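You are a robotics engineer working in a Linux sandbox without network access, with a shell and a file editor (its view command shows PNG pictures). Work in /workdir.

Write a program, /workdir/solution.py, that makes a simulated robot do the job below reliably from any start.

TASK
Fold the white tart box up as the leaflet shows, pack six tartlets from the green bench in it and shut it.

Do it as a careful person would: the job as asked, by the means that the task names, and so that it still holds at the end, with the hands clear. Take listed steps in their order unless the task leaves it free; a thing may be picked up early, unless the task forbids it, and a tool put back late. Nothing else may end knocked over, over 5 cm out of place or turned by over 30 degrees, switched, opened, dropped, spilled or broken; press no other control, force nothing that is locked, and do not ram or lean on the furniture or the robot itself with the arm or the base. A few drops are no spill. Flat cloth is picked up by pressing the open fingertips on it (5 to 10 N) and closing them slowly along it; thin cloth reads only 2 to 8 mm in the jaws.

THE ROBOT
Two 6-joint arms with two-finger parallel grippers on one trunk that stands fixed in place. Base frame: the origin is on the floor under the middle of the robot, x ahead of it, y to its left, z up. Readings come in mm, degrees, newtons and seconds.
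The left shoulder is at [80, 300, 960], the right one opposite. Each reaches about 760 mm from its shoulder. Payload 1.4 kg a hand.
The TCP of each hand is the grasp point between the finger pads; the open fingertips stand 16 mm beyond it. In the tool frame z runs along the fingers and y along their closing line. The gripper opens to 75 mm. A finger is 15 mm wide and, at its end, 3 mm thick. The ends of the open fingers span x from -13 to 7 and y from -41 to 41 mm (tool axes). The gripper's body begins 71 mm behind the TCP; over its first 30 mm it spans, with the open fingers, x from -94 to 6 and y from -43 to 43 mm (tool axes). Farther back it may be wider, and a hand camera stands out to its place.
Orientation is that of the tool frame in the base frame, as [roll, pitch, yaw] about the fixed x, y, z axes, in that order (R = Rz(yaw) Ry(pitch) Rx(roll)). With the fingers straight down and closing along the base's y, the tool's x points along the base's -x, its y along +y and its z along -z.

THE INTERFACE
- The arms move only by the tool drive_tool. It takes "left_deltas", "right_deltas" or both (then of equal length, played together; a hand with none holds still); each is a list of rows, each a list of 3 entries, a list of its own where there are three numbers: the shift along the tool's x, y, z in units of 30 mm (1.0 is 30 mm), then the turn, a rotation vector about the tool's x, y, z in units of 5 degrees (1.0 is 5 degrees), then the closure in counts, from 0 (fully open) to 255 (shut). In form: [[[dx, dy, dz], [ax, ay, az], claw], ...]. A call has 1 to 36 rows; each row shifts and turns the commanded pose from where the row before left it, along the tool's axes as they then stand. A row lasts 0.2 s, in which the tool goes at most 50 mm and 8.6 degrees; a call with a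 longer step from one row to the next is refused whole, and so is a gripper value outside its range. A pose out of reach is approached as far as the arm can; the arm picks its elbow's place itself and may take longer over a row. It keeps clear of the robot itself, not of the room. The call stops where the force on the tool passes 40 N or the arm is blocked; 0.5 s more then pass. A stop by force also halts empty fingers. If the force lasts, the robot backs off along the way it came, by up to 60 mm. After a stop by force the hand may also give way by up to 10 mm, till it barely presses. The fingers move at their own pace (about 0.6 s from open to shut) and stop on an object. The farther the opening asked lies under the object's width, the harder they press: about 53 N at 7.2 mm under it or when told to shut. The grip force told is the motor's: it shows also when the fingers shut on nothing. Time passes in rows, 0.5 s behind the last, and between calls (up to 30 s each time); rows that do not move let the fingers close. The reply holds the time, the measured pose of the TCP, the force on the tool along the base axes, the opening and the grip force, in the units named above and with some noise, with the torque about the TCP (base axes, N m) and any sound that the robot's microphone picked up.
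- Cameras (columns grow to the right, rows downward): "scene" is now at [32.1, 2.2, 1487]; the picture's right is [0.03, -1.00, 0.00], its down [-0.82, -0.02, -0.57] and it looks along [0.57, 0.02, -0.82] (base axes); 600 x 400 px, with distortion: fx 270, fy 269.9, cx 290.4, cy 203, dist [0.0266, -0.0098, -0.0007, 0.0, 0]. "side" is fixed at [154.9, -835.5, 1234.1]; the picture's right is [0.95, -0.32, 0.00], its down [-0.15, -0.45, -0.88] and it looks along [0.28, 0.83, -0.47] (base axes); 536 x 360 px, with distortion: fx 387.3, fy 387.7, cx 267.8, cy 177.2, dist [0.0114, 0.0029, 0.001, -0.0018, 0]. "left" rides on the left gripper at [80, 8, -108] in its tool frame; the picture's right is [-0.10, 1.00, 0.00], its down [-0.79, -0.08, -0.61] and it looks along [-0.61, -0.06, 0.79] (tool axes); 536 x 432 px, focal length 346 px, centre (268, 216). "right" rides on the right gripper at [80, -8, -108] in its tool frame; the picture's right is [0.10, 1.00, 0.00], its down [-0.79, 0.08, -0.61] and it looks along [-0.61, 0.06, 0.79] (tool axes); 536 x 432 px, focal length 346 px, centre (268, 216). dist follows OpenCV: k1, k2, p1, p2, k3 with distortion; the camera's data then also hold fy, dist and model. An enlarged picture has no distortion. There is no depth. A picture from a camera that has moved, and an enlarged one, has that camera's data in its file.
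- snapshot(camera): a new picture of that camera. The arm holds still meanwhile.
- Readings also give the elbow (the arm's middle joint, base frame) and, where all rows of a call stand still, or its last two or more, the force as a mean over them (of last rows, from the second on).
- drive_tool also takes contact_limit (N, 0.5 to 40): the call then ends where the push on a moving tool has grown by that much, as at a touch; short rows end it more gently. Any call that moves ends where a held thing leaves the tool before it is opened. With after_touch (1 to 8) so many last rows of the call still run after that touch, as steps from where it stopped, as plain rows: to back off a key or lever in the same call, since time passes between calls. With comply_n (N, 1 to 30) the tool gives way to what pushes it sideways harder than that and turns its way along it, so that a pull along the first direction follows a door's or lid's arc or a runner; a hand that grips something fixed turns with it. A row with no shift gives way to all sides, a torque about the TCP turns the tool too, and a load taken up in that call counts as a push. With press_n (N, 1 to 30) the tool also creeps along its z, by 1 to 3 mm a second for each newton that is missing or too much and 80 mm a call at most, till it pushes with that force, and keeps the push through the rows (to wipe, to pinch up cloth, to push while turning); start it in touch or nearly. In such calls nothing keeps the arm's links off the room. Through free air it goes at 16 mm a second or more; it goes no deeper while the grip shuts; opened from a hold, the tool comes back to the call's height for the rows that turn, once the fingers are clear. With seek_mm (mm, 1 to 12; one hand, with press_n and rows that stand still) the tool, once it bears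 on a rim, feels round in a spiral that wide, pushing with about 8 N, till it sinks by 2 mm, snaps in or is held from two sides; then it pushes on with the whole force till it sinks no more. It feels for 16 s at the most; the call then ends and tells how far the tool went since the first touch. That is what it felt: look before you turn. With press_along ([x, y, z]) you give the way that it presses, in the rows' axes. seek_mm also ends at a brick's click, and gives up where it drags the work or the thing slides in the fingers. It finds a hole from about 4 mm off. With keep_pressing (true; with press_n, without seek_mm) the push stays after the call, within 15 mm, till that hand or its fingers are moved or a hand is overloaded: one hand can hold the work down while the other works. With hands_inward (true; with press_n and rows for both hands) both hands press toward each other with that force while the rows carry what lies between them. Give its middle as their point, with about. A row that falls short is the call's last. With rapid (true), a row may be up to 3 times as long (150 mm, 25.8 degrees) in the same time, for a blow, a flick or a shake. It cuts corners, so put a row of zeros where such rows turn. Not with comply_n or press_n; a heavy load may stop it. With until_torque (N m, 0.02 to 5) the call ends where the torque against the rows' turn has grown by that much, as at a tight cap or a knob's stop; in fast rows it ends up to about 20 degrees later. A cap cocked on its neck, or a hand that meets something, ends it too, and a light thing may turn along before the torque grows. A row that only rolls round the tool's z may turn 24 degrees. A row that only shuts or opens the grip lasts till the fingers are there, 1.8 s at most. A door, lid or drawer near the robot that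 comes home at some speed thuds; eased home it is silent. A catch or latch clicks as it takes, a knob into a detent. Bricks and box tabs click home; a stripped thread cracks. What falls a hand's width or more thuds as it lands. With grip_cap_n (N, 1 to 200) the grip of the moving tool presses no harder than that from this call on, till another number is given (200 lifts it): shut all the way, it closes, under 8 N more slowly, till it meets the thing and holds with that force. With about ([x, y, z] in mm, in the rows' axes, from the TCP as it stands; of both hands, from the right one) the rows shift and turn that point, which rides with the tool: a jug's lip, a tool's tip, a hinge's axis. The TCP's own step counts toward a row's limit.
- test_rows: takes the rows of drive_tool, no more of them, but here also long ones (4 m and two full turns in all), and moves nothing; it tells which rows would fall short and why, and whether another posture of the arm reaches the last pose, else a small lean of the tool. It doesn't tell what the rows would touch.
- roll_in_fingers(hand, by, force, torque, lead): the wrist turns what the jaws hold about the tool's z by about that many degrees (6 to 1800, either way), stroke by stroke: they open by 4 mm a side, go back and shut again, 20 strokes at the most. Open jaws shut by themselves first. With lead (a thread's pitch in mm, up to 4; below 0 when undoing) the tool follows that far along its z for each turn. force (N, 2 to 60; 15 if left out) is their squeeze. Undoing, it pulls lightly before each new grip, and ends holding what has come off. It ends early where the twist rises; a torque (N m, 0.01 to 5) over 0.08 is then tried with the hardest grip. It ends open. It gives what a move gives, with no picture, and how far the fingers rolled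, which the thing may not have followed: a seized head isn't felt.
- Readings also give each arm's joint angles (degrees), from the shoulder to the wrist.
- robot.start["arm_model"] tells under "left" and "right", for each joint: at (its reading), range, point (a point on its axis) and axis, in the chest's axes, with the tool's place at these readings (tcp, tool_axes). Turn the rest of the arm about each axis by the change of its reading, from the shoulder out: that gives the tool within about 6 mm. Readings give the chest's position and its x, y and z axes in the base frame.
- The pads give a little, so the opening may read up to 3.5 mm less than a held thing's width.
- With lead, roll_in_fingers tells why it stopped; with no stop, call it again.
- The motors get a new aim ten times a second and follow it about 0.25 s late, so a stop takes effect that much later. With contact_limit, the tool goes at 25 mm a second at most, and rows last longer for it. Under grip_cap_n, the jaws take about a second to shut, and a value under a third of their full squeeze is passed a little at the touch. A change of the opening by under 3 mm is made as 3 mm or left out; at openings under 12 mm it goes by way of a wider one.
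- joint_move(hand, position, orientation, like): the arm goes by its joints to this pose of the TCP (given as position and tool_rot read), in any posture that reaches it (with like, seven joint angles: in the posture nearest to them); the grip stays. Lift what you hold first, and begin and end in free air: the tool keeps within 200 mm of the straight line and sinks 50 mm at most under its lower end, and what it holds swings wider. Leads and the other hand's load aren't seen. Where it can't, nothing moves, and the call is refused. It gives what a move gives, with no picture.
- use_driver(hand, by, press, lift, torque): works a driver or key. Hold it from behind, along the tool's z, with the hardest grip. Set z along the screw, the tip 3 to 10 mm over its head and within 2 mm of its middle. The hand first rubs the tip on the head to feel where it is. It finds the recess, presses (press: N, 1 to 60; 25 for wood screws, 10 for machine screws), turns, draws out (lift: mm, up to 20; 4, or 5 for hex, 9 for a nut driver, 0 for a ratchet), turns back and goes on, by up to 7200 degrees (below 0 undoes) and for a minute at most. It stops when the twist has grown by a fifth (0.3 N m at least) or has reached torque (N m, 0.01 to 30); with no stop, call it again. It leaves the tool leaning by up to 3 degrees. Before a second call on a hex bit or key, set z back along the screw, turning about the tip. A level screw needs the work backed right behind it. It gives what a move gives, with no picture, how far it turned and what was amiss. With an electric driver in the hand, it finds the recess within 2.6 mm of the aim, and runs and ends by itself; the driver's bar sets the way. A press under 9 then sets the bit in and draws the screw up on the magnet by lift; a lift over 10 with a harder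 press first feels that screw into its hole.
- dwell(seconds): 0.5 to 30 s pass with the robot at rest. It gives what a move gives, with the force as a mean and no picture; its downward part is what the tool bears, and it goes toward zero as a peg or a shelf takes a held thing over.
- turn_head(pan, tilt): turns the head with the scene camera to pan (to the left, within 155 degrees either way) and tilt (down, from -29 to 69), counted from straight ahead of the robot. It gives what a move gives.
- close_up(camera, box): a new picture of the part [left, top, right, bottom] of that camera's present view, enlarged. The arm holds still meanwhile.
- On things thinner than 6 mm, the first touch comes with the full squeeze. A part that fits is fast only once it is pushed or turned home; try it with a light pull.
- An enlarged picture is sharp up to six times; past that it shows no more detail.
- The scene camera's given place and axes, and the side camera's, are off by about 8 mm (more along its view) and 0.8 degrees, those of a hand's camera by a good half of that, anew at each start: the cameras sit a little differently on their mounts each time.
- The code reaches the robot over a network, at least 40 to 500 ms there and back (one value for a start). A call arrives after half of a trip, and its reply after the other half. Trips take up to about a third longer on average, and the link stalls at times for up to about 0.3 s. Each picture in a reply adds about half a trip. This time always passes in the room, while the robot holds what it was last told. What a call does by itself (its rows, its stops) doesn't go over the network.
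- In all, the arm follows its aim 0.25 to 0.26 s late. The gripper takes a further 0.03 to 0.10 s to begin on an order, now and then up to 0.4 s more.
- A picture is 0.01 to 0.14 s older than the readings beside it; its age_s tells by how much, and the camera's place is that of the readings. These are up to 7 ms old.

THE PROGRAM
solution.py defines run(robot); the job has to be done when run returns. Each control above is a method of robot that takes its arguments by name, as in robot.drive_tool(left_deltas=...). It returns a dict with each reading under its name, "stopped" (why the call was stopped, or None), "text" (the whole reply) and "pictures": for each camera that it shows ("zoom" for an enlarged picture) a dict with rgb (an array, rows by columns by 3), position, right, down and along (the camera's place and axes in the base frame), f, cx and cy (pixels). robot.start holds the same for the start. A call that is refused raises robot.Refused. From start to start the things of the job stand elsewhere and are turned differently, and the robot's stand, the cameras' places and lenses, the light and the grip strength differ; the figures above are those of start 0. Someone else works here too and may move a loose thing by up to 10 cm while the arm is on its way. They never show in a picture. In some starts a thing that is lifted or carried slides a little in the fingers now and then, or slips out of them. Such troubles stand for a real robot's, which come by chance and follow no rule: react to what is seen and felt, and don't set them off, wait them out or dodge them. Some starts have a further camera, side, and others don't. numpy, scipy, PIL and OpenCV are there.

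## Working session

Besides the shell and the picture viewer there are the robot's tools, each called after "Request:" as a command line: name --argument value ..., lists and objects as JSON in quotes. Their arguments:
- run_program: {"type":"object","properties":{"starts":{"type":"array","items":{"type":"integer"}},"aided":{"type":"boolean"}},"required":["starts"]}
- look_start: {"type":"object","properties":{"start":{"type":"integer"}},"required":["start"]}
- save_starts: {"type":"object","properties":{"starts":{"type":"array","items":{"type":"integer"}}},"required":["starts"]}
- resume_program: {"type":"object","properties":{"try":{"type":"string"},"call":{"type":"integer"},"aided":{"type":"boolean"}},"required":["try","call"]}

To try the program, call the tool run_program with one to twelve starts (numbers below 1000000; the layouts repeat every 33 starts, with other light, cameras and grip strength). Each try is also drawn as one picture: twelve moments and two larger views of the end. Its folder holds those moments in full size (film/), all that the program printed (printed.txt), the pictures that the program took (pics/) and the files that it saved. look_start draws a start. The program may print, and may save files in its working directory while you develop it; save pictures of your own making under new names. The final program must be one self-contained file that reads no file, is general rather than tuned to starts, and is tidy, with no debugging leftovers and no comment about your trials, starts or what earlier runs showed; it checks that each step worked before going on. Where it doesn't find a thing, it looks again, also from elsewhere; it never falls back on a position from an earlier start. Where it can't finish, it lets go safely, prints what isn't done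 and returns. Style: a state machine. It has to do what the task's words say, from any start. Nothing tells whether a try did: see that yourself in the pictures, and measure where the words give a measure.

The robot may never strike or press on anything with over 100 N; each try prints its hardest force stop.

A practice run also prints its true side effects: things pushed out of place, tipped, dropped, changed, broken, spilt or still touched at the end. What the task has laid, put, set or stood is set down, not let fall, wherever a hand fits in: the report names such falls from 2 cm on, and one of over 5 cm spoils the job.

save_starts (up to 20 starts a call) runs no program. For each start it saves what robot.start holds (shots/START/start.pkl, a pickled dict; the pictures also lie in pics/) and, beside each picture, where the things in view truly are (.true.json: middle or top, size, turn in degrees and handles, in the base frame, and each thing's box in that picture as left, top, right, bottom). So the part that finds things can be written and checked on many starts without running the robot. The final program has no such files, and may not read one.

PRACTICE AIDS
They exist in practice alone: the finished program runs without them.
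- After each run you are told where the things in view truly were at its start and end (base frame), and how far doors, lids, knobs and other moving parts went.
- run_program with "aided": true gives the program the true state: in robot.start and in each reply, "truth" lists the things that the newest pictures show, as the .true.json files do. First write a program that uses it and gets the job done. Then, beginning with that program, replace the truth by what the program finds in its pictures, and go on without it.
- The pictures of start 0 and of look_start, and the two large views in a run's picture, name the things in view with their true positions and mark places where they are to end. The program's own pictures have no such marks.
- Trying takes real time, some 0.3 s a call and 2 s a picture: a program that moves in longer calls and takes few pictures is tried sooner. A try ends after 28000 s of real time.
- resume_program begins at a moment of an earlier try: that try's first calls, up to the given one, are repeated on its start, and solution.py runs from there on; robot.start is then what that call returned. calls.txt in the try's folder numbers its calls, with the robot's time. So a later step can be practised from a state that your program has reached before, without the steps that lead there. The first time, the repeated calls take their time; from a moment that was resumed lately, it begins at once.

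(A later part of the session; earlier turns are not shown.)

```bash
cd /workdir; for s in 8 14; do echo "== $s"; grep -E "^(V |setback|FAILED|TEXT)" runs/104_start$s/log.txt | sed -E 's/  +/ /g' | cut -c1-520; done
```

```text
== 8
V 43.5 left 0 [491.4 153.9] [1]43.4/1.9>43.4/2.0 43.5/1.4>43.7/1.3 [1]44.0/0.5>43.4/1.2 [1]43.4/0.5>43.4/0.3 [1]43.5/1.0>43.5/0.7 [1]42.2/1.3>42.2/1.3 [1]43.2/1.0>43.2/1.1 [1]43.4/0.8>43.4/0.5 [1]43.5/0.5>43.5/0.5 [1]42.0/1.6>42.0/1.6 42.0/1.2>42.2/1.1 [1]43.2/1.0>43.2/0.5 [1]43.4/0.6>43.4/0.1 [1]43.4/0.8>43.4/0.4 [1]43.5/0.5>43.5/0.5 [1]41.8/1.1>41.8/1.2 [1]42.0/0.7>42.0/1.5 43.2/0.4>43.2/0.4 [1]43.4/0.9>43.4/0.5 43.4/0.7>43.4/0.6 43.9/2.0>43.9/1.6 41.8/2.1>41.8/1.9 42.0/2.0>42.0/2.1 42.3/2.1>42.3/2.1 43.5/1.1>43.
V 44.6 left 0 [366.1 236. ] [1]43.9/1.5>43.9/2.2 [1]42.8/2.1>[1]44.2/1.2 [1]44.5/1.5>44.5/1.1 42.2/3.0>44.9/0.5 42.8/1.2>42.8/0.9 43.0/1.3>43.2/1.9 43.4/2.2>43.2/1.7 [1]44.4/0.8>44.4/0.9 [1]44.4/1.6>44.4/0.5 [1]44.5/0.6>44.5/0.8 44.7/0.5>44.7/0.3 43.4/0.8>43.4/1.6 [1]44.5/0.7>44.5/1.2 [1]44.5/0.7>44.5/0.4 44.4/0.1>44.5/0.5 [1]44.5/0.3>44.5/0.8 44.4/0.1>44.4/0.4 44.5/1.0>44.5/0.1 [1]44.5/0.9>44.5/0.7 [1]44.5/0.1>44.5/0.7 43.2/1.0>43.0/0.8 [1]43.2/0.9>43.2/1.3 43.2/1.2>43.2/1.6 42.8/1.1>43.0/1.2 42.8/0.7>42.8/0.5 45.
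TEXT []
V 43.5 left 0 [406. 157.4] [1]43.4/1.7>43.4/1.5 43.7/1.9>43.7/1.9 42.2/2.4>42.2/2.6 [1]43.5/1.1>43.5/1.2 43.5/0.8>43.5/0.5 43.5/0.7>43.5/1.4 36.0/11.8>43.4/0.9 43.4/0.8>43.4/0.8 43.5/0.5>43.5/0.9 43.5/0.2>43.5/0.3 43.7/0.4>43.7/0.5 43.0/0.1>43.2/0.7 43.2/0.6>43.2/0.9 43.4/0.6>43.4/0.4 43.5/0.6>43.5/0.5 43.5/0.7>43.5/1.3 43.7/0.6>43.7/0.9 43.9/0.7>43.9/0.7 43.2/0.0>43.2/0.8 43.4/0.3>43.4/0.7 43.5/1.0>43.5/0.4 43.5/1.0>43.5/0.7 43.7/0.6>43.7/0.7 43.9/0.6>43.9/0.1 43.9/0.5>43.9/0.4 43.9/0.5>43.9/0.7
V 44.6 left 0 [449.4 241. ] [1]43.4/2.1>43.4/2.1 44.5/1.3>[1]44.5/0.7 42.2/2.5>44.9/0.9 [1]43.2/1.6>43.0/0.5 [1]43.2/1.0>43.0/1.4 [1]43.4/1.5>43.4/1.4 [1]44.4/0.7>44.4/0.9 [1]44.5/0.5>44.5/0.4 [1]44.5/0.3>44.5/0.1 [1]43.2/1.2>43.2/0.7 [1]44.4/1.4>44.4/0.6 [1]44.4/0.5>44.5/0.6 [1]44.5/0.4>44.5/0.7 44.7/0.7>[1]44.7/0.3 [1]42.8/1.2>42.8/0.9 [1]43.2/1.1>43.2/1.4 [1]44.4/0.9>44.4/1.1 [1]44.4/0.2>44.5/1.2 [1]44.5/1.1>44.5/0.4 44.7/0.2>[1]44.7/0.5 [1]43.0/1.0>43.0/1.1 [1]43.2/1.6>43.2/1.5 [1]43.4/0.9>43.4/1.0 [1]44.4/0.4>
V 43.5 left 24 [602.8 126.6] 43.5/2.2>43.5/1.7 43.5/1.0>43.4/0.1 43.5/1.1>[1]43.5/0.9 [1]41.8/1.2>41.8/1.3 41.8/1.0>41.8/1.0 42.0/1.0>42.0/1.2 [1]43.2/0.8>43.2/0.9 [1]43.4/0.7>43.4/0.9 [1]43.4/0.7>43.4/0.7 [1]43.5/1.1>43.5/0.4 [1]41.8/1.6>41.8/1.1 [1]42.0/1.0>42.0/0.3 41.8/1.2>42.0/1.4 [1]42.2/0.7>42.2/0.7 [1]43.4/0.1>43.4/0.9 [1]43.4/1.0>43.4/1.1 [1]43.5/0.9>43.5/0.4 [1]41.8/1.2>41.8/1.4 [1]41.8/1.2>41.8/0.8 [1]42.0/0.9>42.0/1.1 [1]43.2/0.7>43.2/1.3 [1]43.4/0.8>43.4/0.6 [1]43.4/0.8>43.4/0.6 [1]43.5/0.6>43.5/0.5 [1
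V 44.6 left 24 [617.2 241.8] [1]43.2/1.8>43.2/2.2 [1]44.0/2.0>44.0/1.6 [1]43.0/1.6>43.0/2.0 [1]43.5/1.6>43.7/2.3 [1]42.8/2.4>43.4/2.5 [1]44.5/0.9>44.5/1.0 42.0/2.3>44.5/1.6 42.8/2.2>43.0/2.3 [1]43.4/1.1>43.4/2.0 [1]44.5/1.0>44.5/1.4 42.2/2.5>[1]44.5/1.6 42.2/2.3>44.5/1.0 [1]44.5/0.7>44.5/0.3 [1]43.5/1.4>43.5/1.3 44.7/0.8>[1]44.7/1.3 [1]43.5/0.8>43.5/0.3 [1]43.4/0.7>43.4/1.1 [1]44.5/0.5>44.5/0.4 44.7/0.5>[1]44.7/0.9 [1]43.5/0.4>43.5/1.0 [1]44.5/0.6>44.7/0.5 [1]43.4/0.7>43.4/1.0 [1]44.5/0.6>44.5/1.0 [1]44.7/0.3>44.7/
== 14
TEXT ['stopped in row 1 (left hand): the held thing left the tool; the commanded pose is now the measured one']
V 43.5 left 0 [476.8 135.2] [1]43.5/2.0>43.5/2.3 [1]42.0/2.4>42.0/3.6 [1]43.5/2.3>43.5/2.0 [1]43.8/0.0>43.8/0.6 [1]42.3/0.9>42.3/1.2 [1]43.5/1.3>43.5/0.8 [1]43.5/0.6>43.5/0.7 43.8/0.5>43.8/0.9 [1]41.8/1.4>42.9/1.4 [1]43.2/0.6>43.2/1.6 [1]43.5/0.6>43.5/0.7 [1]43.5/0.6>43.5/1.3 43.8/0.8>43.8/0.7 [1]35.7/9.2>43.8/0.7 [1]42.0/1.9>42.0/2.1 [1]43.2/0.8>43.2/1.1 [1]43.2/0.9>43.2/0.2 [1]43.5/0.9>43.5/1.1 [1]43.5/0.4>43.5/0.9 43.5/1.3>[1]43.8/0.7 [1]43.5/0.9>43.5/0.3 43.8/0.7>43.8/0.7 [1]43.5/0.8>43.5/1.0 [1]42.6/4.3>43.2/1
TEXT []
V 44.6 left 0 [292. 188.3] 44.7/1.2>[1]44.7/1.1 [1]44.7/0.2>44.7/0.9 45.5/0.1>44.7/0.3 44.7/0.5>44.7/0.3 [1]42.6/1.6>42.6/5.8 44.4/1.1>44.4/0.2 [1]44.4/0.7>44.4/0.2 [1]44.7/0.2>44.7/0.6 44.7/0.2>44.7/1.1 44.7/0.4>44.7/0.5 42.6/1.5>45.8/0.1 44.7/0.4>44.7/0.8 45.5/0.0>44.7/1.4 45.5/0.1>44.7/0.9 44.4/2.1>44.9/1.7 44.7/0.8>44.7/1.2 44.7/0.1>44.9/0.8 44.4/0.1>44.7/1.0 44.7/1.3>44.7/1.2 44.9/1.2>44.9/1.5 44.7/0.9>44.7/0.8 44.4/1.8>44.4/1.2 44.7/1.4>44.7/1.1 44.7/0.5>44.7/1.4 42.6/1.5>45.5/0.0 44.7/0.7>44.7/0.9
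V 43.5 left 24 [560.2 84.3] [1]42.3/3.5>42.3/3.2 [1]43.5/2.3>43.5/2.5 [1]43.8/1.5>43.8/0.8 [1]42.3/1.8>42.3/1.7 [1]43.5/1.1>43.5/1.2 43.8/0.3>43.8/1.4 [1]43.8/1.3>43.8/0.5 [1]43.8/1.0>43.8/0.4 [1]42.0/1.5>42.0/1.8 [1]42.3/1.1>42.3/1.3 [1]43.5/0.8>43.5/0.9 [1]43.5/0.8>43.5/1.2 43.5/0.5>[1]43.8/0.7 [1]43.5/0.6>43.5/0.8 [1]43.5/0.9>43.5/0.7 [1]43.5/0.6>43.8/0.0 [1]43.8/0.7>43.8/1.1 [1]44.7/0.1>42.9/0.9 [1]41.8/1.6>41.8/1.6 41.8/1.4>41.8/1.7 42.0/1.3>42.0/1.3 [1]42.0/1.3>42.0/1.0 [1]43.2/0.4>43.2/0.5 [1]43.5/0.3>43.5/1
V 44.6 right 0 [390.7 71.2] [1]44.1/1.7>44.1/2.2 [1]43.8/2.0>43.8/2.1 [1]44.1/1.3>44.1/1.7 [1]43.8/1.9>43.8/2.4 44.9/0.1>44.9/0.1 [1]42.9/2.7>42.9/2.4 [1]42.9/2.5>42.9/2.7 [1]42.9/2.3>42.9/3.0 [1]42.9/2.3>42.9/2.3 [1]42.9/1.9>42.9/2.8 [1]43.5/2.2>43.5/2.8 44.9/2.2>44.9/2.2 [1]43.2/2.3>43.2/2.3 [1]44.4/1.6>44.4/1.8 [1]44.7/1.4>44.7/1.0 44.9/1.5>44.9/1.1 [1]43.5/1.1>43.5/1.9 44.7/1.1>[1]44.7/0.9 43.2/3.6>43.2/3.0 45.2/0.0>45.2/0.1 45.2/0.2>45.2/0.4 45.2/0.1>45.2/0.0 45.2/0.0>45.2/0.1 45.2/0.0>45.2/0.1 45.2/0.1>45.2/0
TEXT ['stopped in row 1 (right hand): the held thing left the tool; the commanded pose is now the measured one']
V 43.5 right 0 [295.6 65.5] [1]43.5/2.1>43.5/2.8 43.8/1.5>43.8/1.3 [1]41.8/2.9>42.0/3.6 [1]42.3/2.6>42.3/3.1 43.8/1.3>43.8/1.9 [1]42.3/2.2>42.3/2.6 [1]43.5/2.4>43.5/1.6 43.8/1.4>43.8/1.5 [1]42.3/3.0>42.3/2.7 43.8/2.4>43.8/2.6 [1]42.0/2.8>42.0/3.4 [1]42.6/2.5>42.6/2.1 [1]40.9/4.6>43.8/3.3 [1]42.6/2.4>42.6/1.8 [1]41.8/3.3>41.8/2.6 [1]42.6/2.9>42.6/2.4 43.8/2.1>43.8/1.6 [1]42.6/2.9>42.6/2.5 [1]42.9/2.5>42.9/3.0 [1]43.2/2.3>43.2/2.6 43.5/2.5>[2]43.5/2.4 [1]43.8/0.3>43.8/1.6 [1]42.0/2.9>42.0/2.8 [1]43.5/2.5>43.5/2.0 43.
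V 44.6 left 0 [376.2 149.5] 44.7/1.4>44.7/1.9 [1]44.1/1.3>44.1/0.4 44.4/0.7>44.4/0.6 44.4/0.2>44.4/0.5 44.4/0.1>44.4/0.3 44.7/0.4>44.7/0.7 44.9/0.8>44.9/1.6 44.9/0.1>44.7/1.6 44.9/2.4>44.9/1.9 45.8/0.0>45.8/0.1 45.2/2.1>45.2/1.6 42.6/2.2>45.5/0.1 44.9/1.8>44.9/1.5 44.4/1.0>44.7/2.1 44.9/2.4>44.9/2.3 42.6/1.9>45.5/0.1 44.9/1.9>44.9/2.1 45.5/0.0>45.5/0.1 44.9/2.2>44.9/2.3 45.5/0.1>45.5/0.0 44.9/1.9>44.9/2.0 42.6/1.8>45.8/0.1 44.9/2.0>44.9/2.3 45.5/0.1>45.5/0.1 44.9/2.1>44.9/2.1 42.6/2.6>45.5/0.0
```

```bash
cd /workdir; ls; ls dev src; cp dev/x_normal.py dev/x.py; cat dev/x.py; cat dev/mk.sh; cat dev/final.py; wc -l src/*.py
```

```text
__pycache__
dev
m.png
m2.png
pics
runs
shots
solution.py
src
src_090
src_095
src_096
src_099
src_hold
src_old
start0
dev:
ba.py
boxm.py
cal.py
cal2.py
dry.py
e1.py
e2.py
e3.py
e4.py
e5.py
e6.py
edges.json
exp_base.py
f.sh
feas.py
feas2.py
final.py
fitflat.py
fits.pkl
gapfit.py
gapfit2.py
handeye.py
handpic.py
kin.py
lab.py
last.sh
lib.py
mk.sh
mkr.py
mont.py
off.py
rect.npy
rect.py
relook.py
t.py
t2.py
tips.py
tips2.py
vis.py
x.py
x0.py
x_normal.py

src:
a_geom.py
b_box.py
c_eyes.py
d_rig.py
e_sight.py
f_hands.py
g_fold.py
h_pack.py
i_shut.py
j_job.py
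z_run.py
class X(Lab,Job):
    def main(s): s.work()
#!/bin/sh
# usage: mk.sh [run_start call]  -> builds solution.py from src + lab + x.py
cd /workdir; python3 - "$@" <<'PY'
import sys,pickle,glob
src=''.join(open(f).read() for f in sorted(glob.glob('src/[a-y]_*.py')))+open('dev/lab.py').read()
if len(sys.argv)>2:
    d=glob.glob(f'runs/{sys.argv[1]}*')[0];m=pickle.load(open(d+'/marks.pkl','rb'))[int(sys.argv[2])];src+=f'\nRESUME={m!r}\n';print(d[5:],m[0])
src+=open('dev/x.py').read();open('solution.py','w').write(src);compile(src,'solution.py','exec')
PY
"builds the final solution.py: src without the development hooks"
import glob,re
src=''.join(open(f).read().rstrip('\n')+'\n\n\n' for f in sorted(glob.glob('/workdir/src/[a-z]_*.py')))
lines=[l for l in src.split('\n') if not re.match(r'\s*(log\(|self\.(show|mark|report|trouble|note)\(|self\.result = )',l)]
out=re.sub(r'\n{4,}','\n\n\n','\n'.join(lines)).rstrip('\n')+'\n'
compile(out,'solution.py','exec');open('/workdir/solution.py','w').write(out);print(len(out.split('\n')),'lines')
   168 src/a_geom.py
   106 src/b_box.py
   212 src/c_eyes.py
   332 src/d_rig.py
   356 src/e_sight.py
   155 src/f_hands.py
   431 src/g_fold.py
   238 src/h_pack.py
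   167 src/i_shut.py
    95 src/j_job.py
     2 src/z_run.py
  2262 total
```

```bash
cd /workdir; cat src/a_geom.py src/b_box.py src/c_eyes.py
```

```text
import re
from collections import namedtuple
from contextlib import suppress
from copy import copy
from functools import partial
from itertools import islice

import cv2
import numpy as np
from scipy.ndimage import maximum_filter1d, median_filter, minimum_filter1d
from scipy.optimize import least_squares
from scipy.spatial import cKDTree
from scipy.spatial.distance import cdist
from scipy.spatial.transform import Rotation

# ------------------------------------------------------------------ poses (mm, degrees)

UP = np.array([0., 0., 1.])


def unit(v):
    v = np.asarray(v, float)
    return v / np.sqrt(v @ v)


def cross(a, b):
    return np.array([a[1] * b[2] - a[2] * b[1], a[2] * b[0] - a[0] * b[2], a[0] * b[1] - a[1] * b[0]])


def cos(deg):
    return np.cos(np.radians(deg))


def sin(deg):
    return np.sin(np.radians(deg))


def bearing(v):
    return np.degrees(np.arctan2(v[1], v[0]))


def heading(deg):
    return np.array([cos(deg), sin(deg), 0.])


def wrap(deg):
    return (deg + 180) % 360 - 180


def from_rotvec(v):
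    return cv2.Rodrigues(np.radians(np.array(v, float)))[0]


def rotvec(R):
    return np.degrees(Rotation.from_matrix(R).as_rotvec())


def turn(axis, deg):
    return from_rotvec(unit(axis) * deg)


def frame(z, x):
    z = unit(z)
    x = unit(np.asarray(x, float) - z * (z @ np.asarray(x, float)))
    return np.array([x, cross(z, x), z]).T


def pose(point, R):
    T = np.eye(4)
    T[:3, :3] = R
    T[:3, 3] = point
    return T


def shift(x=0., y=0., z=0.):
    return pose([x, y, z], np.eye(3))


def spin(axis, deg):
    return pose([0, 0, 0], turn(axis, deg))


def invert(T):
    return pose(-T[:3, :3].T @ T[:3, 3], T[:3, :3].T)


def apply(T, points):
    return np.asarray(points, float) @ T[:3, :3].T + T[:3, 3]


def apart(A, B):
    """Distance and angle between two poses."""
    return np.linalg.norm(B[:3, 3] - A[:3, 3]), np.degrees(np.arccos(np.clip((np.sum(A[:3, :3] * B[:3, :3]) - 1) / 2, -1, 1)))


def alike(A, B, tolerance):
    distance, angle = apart(A, B)
    return max(distance, 2.7 * angle) < tolerance


def blend(A, B, t):
    return pose(A[:3, 3] + t * (B[:3, 3] - A[:3, 3]), A[:3, :3] @ from_rotvec(t * rotvec(A[:3, :3].T @ B[:3, :3])))


# ------------------------------------------------------------------ the arms as their motors read them

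SIGN = {'left': 1, 'right': -1}
LOWER = np.array([-148., -88, 25, -88, 2, -118])
UPPER = np.array([173., 118, 175, 88, 178, 118])
WRIST = np.array([-44., 0., -166.3])
UPPER_ARM, FOREARM, FOREARM_KINK, WRIST_LINK = 264., 252.2, 13.75, 74.
TIP = 16.


def arm_base(hand):
    return np.array([60., 300. * SIGN[hand], 960.])


def wrist_axes(sign, out, pitch, yaw):
    along = sin(pitch) * out + cos(pitch) * UP
    normal = sin(pitch) * UP - cos(pitch) * out
    return along, normal, turn(sign * normal, yaw - 90) @ frame(along, -normal)


def linkage(hand, q):
    """The tool's pose, and a point on each joint's axis with that axis."""
    sign = SIGN[hand]
    out = heading(-sign * q[0])
    side = cross(UP, out)
    along, normal, R = wrist_axes(sign, out, q[1] + q[2] + q[3], q[4])
    R = R @ turn(UP, -sign * q[5])
    base = arm_base(hand)
    shoulder = base + 20 * out
    elbow = shoulder + UPPER_ARM * (sin(q[1]) * out + cos(q[1]) * UP)
    slope = q[1] + q[2] - FOREARM_KINK
    wrist = elbow + FOREARM * (sin(slope) * out + cos(slope) * UP)
    centre = wrist + WRIST_LINK * along
    return (pose(centre - R @ WRIST, R), np.array([base, shoulder, elbow, wrist, centre, centre]),
            np.array([-sign * UP, side, side, side, sign * normal, -sign * R[:, 2]]))


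def forward(hand, q):
    return linkage(hand, q)[0]


def inverse(hand, T):
    """Joint angles for a pose; out of reach, the elbow's angle comes out negative."""
    sign, R = SIGN[hand], T[:3, :3]
    centre = apply(T, WRIST) - arm_base(hand)
    azimuth = bearing(centre)
    out = heading(azimuth)
    pitch = bearing([R[2, 2], R[:, 2] @ out]) % 360
    yaw = 90 + sign * np.degrees(np.arcsin(np.clip(R[:, 2] @ cross(UP, out), -1, 1)))
    along, _, unrolled = wrist_axes(sign, out, pitch, yaw)
    roll = -sign * bearing(unrolled.T @ R[:, 0])
    span = centre - 20 * out - WRIST_LINK * along
    length, slope = np.linalg.norm(span), bearing([span[2], span @ out])
    if length > UPPER_ARM + FOREARM:
        return np.array([-sign * azimuth, slope, UPPER_ARM + FOREARM - length, 0, yaw, roll])
    bend = np.degrees(np.arccos(max((length ** 2 - UPPER_ARM ** 2 - FOREARM ** 2) / (2 * UPPER_ARM * FOREARM), -1)))
    lift = slope - bearing([UPPER_ARM + FOREARM * cos(bend), FOREARM * sin(bend)])
    return np.array([-sign * azimuth, lift, bend + FOREARM_KINK, pitch - lift - bend - FOREARM_KINK, yaw, roll])


def read_pose(reading, hand):
    return pose(reading[hand + '_position'], Rotation.from_euler('xyz', reading[hand + '_tool_rot'], degrees=True).as_matrix())


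# ------------------------------------------------------------------ the box

BENCH = 750.
CARD = 2.75


def mirrored(half):
    return half + [(-x, y) for x, y in half[::-1]]


def one_side(tag, s):
    def flip(points):
        return [(s * x, y) for x, y in points]
    return {
        tag + ' side': ('floor', (s * 103.5, 0), (s, 0), flip([(103.5, -76.2), (152.1, -76.2), (152.1, 76), (103.5, 76)])),
        tag + ' front ear': (tag + ' side', (s * 103.5, -76.2), (0, -1),
                             flip([(106.5, -76.2), (106.5, -134.7), (140.3, -134.7), (150.2, -114.6), (150.2, -76.2)])),
        tag + ' back ear': (tag + ' side', (s * 103.5, 76), (0, 1),
                            flip([(106.5, 76), (150.2, 76), (150.2, 111.8), (140.2, 131.9), (106.5, 131.9)])),
        tag + ' wing': ('lid', (s * 100, 200), (s, 0),
                        flip([(100, 134), (104.2, 135), (111.6, 137.5), (122.7, 149), (131.7, 162.8), (139.7, 178.7),
                              (139.7, 252.3), (100, 268)])),
    }


# The flat blank: x toward the robot, y toward the lid, the origin under the middle of the floor.
# name: (the panel it hangs on, a point of the crease, the way from the crease into the panel, outline)
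PANELS = {
    'floor': (None, (0, 0), (1, 0), mirrored([(103.5, -79), (103.5, 79)])),
    'front wall': ('floor', (0, -79), (0, -1), mirrored([(105, -128.6), (105, -79)])),
    'wall top': ('front wall', (0, -128.6), (0, -1), mirrored([(101, -134.6), (101, -128.6)])),
    'inner wall': ('wall top', (0, -134.6), (0, -1),
                   mirrored([(39.5, -180.7), (41.5, -183.7), (72, -183.7), (73.5, -180.7), (97.9, -180.7), (101, -134.6)])),
    'back wall': ('floor', (0, 79), (0, 1), mirrored([(103.5, 79), (103.5, 128.6)])),
    'lid': ('back wall', (0, 128.6), (0, 1), mirrored([(100, 128.6), (100, 275.9)])),
    'flap': ('lid', (0, 275.9), (0, 1), mirrored([(93.8, 275.9), (82.6, 315)])),
    **one_side('near', 1), **one_side('far', -1),
}
FRONT = ('front wall', 'inner wall')
LID = ('back wall', 'lid', 'flap')

# A crease's frame on the flat blank: x points into the panel, y along the crease, z off the inner face.
CREASES = {name: pose([*point, CARD / 2], frame(UP, [*way, 0])) for name, (_, point, way, _) in PANELS.items()}
OUTLINES = {name: np.array([(x, y, CARD / 2) for x, y in panel[3]]) for name, panel in PANELS.items()}
WIDTHS = {name: apply(invert(CREASES[name]), OUTLINES[name])[:, 0].max() for name in PANELS}


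def hanging_on(name):
    """A panel and all that moves with it."""
    return [name] + [other for child, panel in PANELS.items() if panel[0] == name for other in hanging_on(child)]


def scatter(name, spacing=14):
    """Points all over a panel of the flat blank."""
    outline = OUTLINES[name]
    rim = [np.linspace(a, b, int(np.linalg.norm(b - a) / spacing) + 1, endpoint=False)
           for a, b in zip(outline, np.roll(outline, -1, 0))]
    (x0, y0, _), (x1, y1, _) = outline.min(0), outline.max(0)
    inside = [(x, y, CARD / 2) for x in np.arange(x0, x1, spacing) for y in np.arange(y0, y1, spacing)
              if cv2.pointPolygonTest(outline[:, :2].astype(np.float32), (x, y), True) > spacing / 2]
    return np.vstack(rim + inside)


SCATTER = {name: scatter(name) for name in PANELS}


class Box:
    """Where the blank lies and how far each of its creases is folded."""

    def __init__(self, place, angles=None):
        self.place = place
        self.angles = {**dict.fromkeys(PANELS, 0.), **(angles or {})}
        self.motions = {'floor': place}

    def bent(self, angles):
        return Box(self.place, {**self.angles, **angles})

    def moved(self, place):
        return Box(place, self.angles)

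    def crease(self, name):
        return self.panel(PANELS[name][0]) @ CREASES[name]

    def panel(self, name):
        """The motion that takes a panel from the flat blank to where it is."""
        if name not in self.motions:
            self.motions[name] = self.crease(name) @ spin([0, -1, 0], self.angles[name]) @ invert(CREASES[name])
        return self.motions[name]

    def points(self, spared=()):
        return np.vstack([apply(self.panel(name), SCATTER[name]) for name in PANELS if name not in spared])


def lying(x, y, yaw):
    return pose([x, y, BENCH], turn(UP, yaw))


def levelled(place):
    return lying(*place[:2, 3], bearing(place[:, 0]))


def sprung(angle):
    """Where a crease comes to rest that was folded this far."""
    return max(0.6 * (angle - 14), 0)


# ------------------------------------------------------------------ seeing the box

NAMES = list(PANELS)
CARRIES = np.array([[other in hanging_on(name) for other in NAMES] for name in NAMES])
CHART_CORNER = np.array([-170, -200])
RIM_SPACING = 8.


def draw_chart():
    """The flat blank at a millimetre a cell; each cell holds the number of its panel, or -1."""
    chart = np.full((530, 340), -1, np.int16)
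    for index, name in enumerate(NAMES):
        cv2.fillPoly(chart, [np.round((OUTLINES[name][:, :2] - CHART_CORNER) * 8).astype(np.int32)], index, shift=3)
    return chart


CHART = draw_chart()


def panel_at(points):
    cells = np.clip(points[..., :2] - CHART_CORNER + .5, 0, np.array(CHART.shape[::-1]) - 1).astype(int)
    return CHART[cells[..., 1], cells[..., 0]]


def rim_marks():
    """Points round each panel: the panel, the point, the way along the rim, the way out, and the panel across a crease."""
    marks = []
    for index, name in enumerate(NAMES):
        outline = OUTLINES[name]
        for a, b in zip(outline, np.roll(outline, -1, 0)):
            length, along = np.linalg.norm(b - a), unit(b - a)
            out = cross(along, UP) * np.sign(cv2.contourArea(outline[:, :2].astype(np.float32), True))
            count = round((length - 4) / RIM_SPACING)
            for t in np.arange(count) + .5:
                point = a + along * (2 + t * (length - 4) / count)
                other = panel_at(point + 2 * out)
                joined = other >= 0 and (PANELS[name][0] == NAMES[other] or PANELS[NAMES[other]][0] == name)
                marks.append((index, point, along, out, other if joined else -1))
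    return [np.array(column) for column in zip(*marks)]


RIM_PANEL, RIM_POINT, RIM_ALONG, RIM_OUT, RIM_JOINED = rim_marks()


def camera_pose(picture):
    return pose(picture['position'], frame(picture['along'], picture['right']))


def sample(image, uv):
    uv = np.asarray(uv, np.float32)
    flat = uv.reshape(-1, uv.shape[-2], 2)
    return cv2.remap(image, flat, None, cv2.INTER_LINEAR).reshape(uv.shape[:-1] + image.shape[2:])


def nudged(T, step):
    """A pose shifted and turned about its own origin, both along the base's axes."""
    return pose(T[:3, 3] + step[:3], from_rotvec(step[3:6]) @ T[:3, :3])


def offset(A, B):
    """The step that nudges A onto B."""
    return np.r_[B[:3, 3] - A[:3, 3], rotvec(B[:3, :3] @ A[:3, :3].T)]


def crowding(uv, way, spacing, darkening):
    """How many rims lie on the same edge of the picture as each rim point."""
    i, j = cKDTree(uv).query_pairs(np.percentile(spacing, 90) + 1, output_type='ndarray').T
    step, facing = uv[j] - uv[i], (way[i] * way[j]).sum(1)
    beside, ahead = (step * way[i]).sum(1), (step[:, 0] * way[i, 1] - step[:, 1] * way[i, 0]) / spacing[i, 0]
    share = np.clip(2 - np.abs(beside) / 2.5, 0, 1) * np.clip(1 - np.abs(ahead), 0, 1)
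    share *= (np.abs(facing) > .9) & (facing * darkening[i] * darkening[j] >= 0)
    return 1 + np.bincount(np.r_[i, j], np.r_[share, share], len(uv))


class Lens:
    """Where a camera stands and how it maps points to pixels."""

    def __init__(self, picture, camera):
        self.camera, self.f, self.centre = camera, picture['f'], np.array([picture['cx'], picture['cy']])
        self.size = np.array(picture['rgb'].shape[1::-1])

    def project(self, points):
        local = (points - self.camera[:3, 3]) @ self.camera[:3, :3]
        return self.centre + self.f * local[..., :2] / np.maximum(local[..., 2:], 1)


class View(Lens):
    """A picture without distortion."""

    def __init__(self, picture, camera):
        super().__init__(picture, camera)
        colour = cv2.GaussianBlur(picture['rgb'].astype(np.float32), (0, 0), .9) + 8
        light = colour.min(2)
        self.colour = np.log(colour)
        self.slope = np.dstack(np.gradient(light)[::-1]) / cv2.blur(cv2.dilate(light, np.ones((11, 11))), (5, 5))[..., None]
        greenness = self.colour @ np.float32([-.5, 1, -.5])
        self.neutral = np.clip((np.percentile(greenness, 20) + .14 - greenness) / .045, 0, 1).astype(np.float32)
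        self.open = np.zeros(light.shape, np.float32)
        self.open[4:-4, 4:-4] = 1

    def plan(self, xs, ys, height):
        """How green, how red and how light a level grid of points is, and whether each is in sight."""
        uv = self.project(np.stack(np.meshgrid(xs, ys, height, indexing='ij'), -1)[:, :, 0])
        red, green, blue = sample(self.colour, uv).transpose(2, 0, 1)
        return green - (red + blue) / 2, red - green, green, sample(self.open, uv) > .5

    def hide(self, balls):
        for *middle, radius in balls:
            depth = (middle - self.camera[:3, 3]) @ self.camera[:3, 2]
            if depth > radius:
                cv2.circle(self.open, self.project(np.array(middle)).astype(int).tolist(), int(self.f * (radius + 7) / depth), 0, -1)

    def rims(self, box):
        """The points of the box's rims that this camera sees, and how each of them should look."""
        motions = np.array([box.panel(name) for name in NAMES])
        turns, places, eye = motions[:, :3, :3], motions[:, :3, 3], self.camera[:3, 3]
        points, along, out = (np.einsum('nij,nj->ni', turns[RIM_PANEL], v) for v in (RIM_POINT, RIM_ALONG, RIM_OUT))
        points, normal = points + places[RIM_PANEL], turns[RIM_PANEL, :, 2]
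        back = eye - points
        back /= np.linalg.norm(back, axis=1)[:, None]
        across = np.cross(along, back)
        length = np.linalg.norm(across, axis=1)
        across *= (np.sign((across * out).sum(1) + 1e-9) / length)[:, None]
        face = normal * np.sign((normal * back).sum(1))[:, None] * CARD / 2
        eyes = np.einsum('pji,pj->pi', turns, eye - places)

        def pierced(targets):
            """How far before the targets their lines of sight pass through each panel; -inf where they miss it."""
            rays = (targets - eye) @ turns
            part = (CARD / 2 - eyes[:, 2:]) / (rays[..., 2] + 1e-9)
            hit = panel_at(eyes[:, None] + rays * part[..., None]) == np.arange(len(NAMES))[:, None]
            hit[RIM_PANEL, np.arange(len(targets))] = False
            return np.where(hit, (1 - part) * np.linalg.norm(targets - eye, axis=1), -np.inf).max(0)

        beside = pierced(points + 4 * across)
        cut, backed = RIM_JOINED < 0, beside > -np.inf
        folded = (normal * turns[RIM_JOINED, :, 2]).sum(1) < cos(30)
        seen = (pierced(points + face - across) < 2.5) & (cut | folded) & ((beside < 4) | ~cut)
        edge_on = (out * back).sum(1) > .4
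        kinds = [(seen & ~backed, 1, 1, 1.), (seen & backed & cut & edge_on, 1, 1, .8), (seen & backed & cut & edge_on, -1, -1, .8),
                 (seen & backed & cut & ~edge_on, 1, 0, .6), (seen & backed & ~cut, 1, 0, .25)]
        index = np.concatenate([np.flatnonzero(kind[0]) for kind in kinds])
        side, darkening, weight = np.repeat([kind[1:] for kind in kinds], [kind[0].sum() for kind in kinds], axis=0).T
        points = points[index] + face[index] * side[:, None]
        uv = self.project(points)
        way = self.project(points + RIM_SPACING * along[index]) - uv
        spacing = np.linalg.norm(way, axis=1)[:, None]
        way = np.c_[way[:, 1], -way[:, 0]] / spacing
        way *= np.sign(((self.project(points + across[index]) - uv) * way).sum(1))[:, None]
        weight = weight * length[index] / crowding(uv, way, spacing, darkening)
        return dict(panel=RIM_PANEL[index], points=points, uv=uv, way=way, darkening=darkening, weight=weight)

    def contrast(self, rims, steps):
        """How well, from 0 to 1, the picture shows each rim point so many pixels farther out."""
        spots = rims['uv'][:, None] + rims['way'][:, None] * np.asarray(steps)[:, None]
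        fall = -(sample(self.slope, spots) * rims['way'][:, None]).sum(2)
        sign = rims['darkening'][:, None]
        fall = np.maximum(np.where(sign == 0, np.abs(fall), sign * fall), 0)
        return fall / (fall + np.where(sign == 0, .022, .04)) * sample(self.open, spots)

    def card_contrast(self, rims, steps):
        """The same, but an edge whose light side is green is the bench's own."""
        spots = rims['uv'][:, None] + rims['way'][:, None] * (steps - 2 * rims['darkening'][:, None])[..., None]
        return self.contrast(rims, steps) * sample(self.neutral, spots)

    def agreement(self, box, slack=2):
        """How much of the box the picture bears out, and how much of it should show."""
        rims = self.rims(box)
        weight = rims['weight'] * sample(self.open, rims['uv'])
        return weight @ (self.card_contrast(rims, np.arange(-slack, slack + 1)).max(1) - .35), weight.sum()

    def shifted(self, box, reach):
        """The best agreement that a shift of the box over the bench gives, and the box so shifted."""
        rims = {key: value[::2] for key, value in self.rims(box).items()}
        angle, wide = np.degrees(np.arctan2(rims['way'][:, 1], rims['way'][:, 0])), np.ones((5, 5), np.uint8)
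        steps = np.arange(-reach, reach + 1, min(4, 3.5 * np.linalg.norm(box.place[:3, 3] - self.camera[:3, 3]) / self.f + .8))
        moves = np.stack(np.meshgrid(steps, steps, 0.), -1).reshape(-1, 3)
        total = np.zeros(len(moves))
        for sector in range(0, 360, 30):
            chosen = (np.abs(wrap(angle - sector)) <= 15) & (rims['darkening'] > 0)
            if chosen.any():
                fall = cv2.dilate(np.maximum(self.slope @ -heading(sector)[:2].astype(np.float32), 0), wide)
                votes = (fall / (fall + .04) - .35) * self.open
                total += sample(votes, self.project(rims['points'][chosen] + moves[:, None])) @ rims['weight'][chosen]
        return total.max(), box.moved(shift(*moves[total.argmax()]) @ box.place)

    def fit(self, box, expected, spread, ranges=(8, 6, 4, 3, 2, 2)):
        """Draws the box onto the picture's edges. spread: how far the six of its place and each angle may be from the expected."""
        for reach in ranges:
            rims = self.rims(box)
            steps = np.arange(-reach - 1, reach + 1.1, .5)
            contrast = self.card_contrast(rims, steps)
            peaks = (contrast[:, 1:-1] >= contrast[:, :-2]) & (contrast[:, 1:-1] > contrast[:, 2:])
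            at = (peaks * contrast[:, 1:-1] * (1 - .3 * (steps[1:-1] / (reach + 1)) ** 2)).argmax(1)
            before, peak, after = (contrast[np.arange(len(at)), at + i] for i in range(3))
            miss = steps[at + 1] + np.clip((before - after) / np.minimum(before - 2 * peak + after, -1e-6), -1, 1) / 4
            trust = rims['weight'] * np.clip(peak - .3, 0, .5) * peaks.any(1) * (contrast[:, 1:-1].max(1) > 0)
            points = rims['points']
            ways = [np.tile(axis, (len(points), 1)) for axis in np.eye(3)]
            ways += [np.radians(np.cross(axis, points - box.place[:3, 3])) for axis in np.eye(3)]
            for index, name in enumerate(NAMES[1:], 1):
                crease = box.crease(name)
                ways.append(np.radians(np.cross(points - crease[:3, 3], crease[:3, 1])) * CARRIES[index, rims['panel'], None])
            slopes = ((self.project(points + np.array(ways)) - rims['uv']) * rims['way']).sum(2).T
            astray = np.r_[offset(box.place, expected.place), [expected.angles[name] - box.angles[name] for name in NAMES[1:]]]
            step = np.zeros(len(spread))
            for softness in reach, reach / 2, reach / 3, reach / 3:
                weights = trust / (1 + ((miss - slopes @ step) / softness) ** 2) / (reach / 2) ** 2
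                doubt = np.linalg.inv(slopes.T * weights @ slopes + np.diag(spread ** -2.))
                step = doubt @ (slopes.T * weights @ miss + astray / spread ** 2)
            box = Box(nudged(box.place, step), {name: box.angles[name] + more for name, more in zip(NAMES[1:], step[6:])})
        return box, doubt
```

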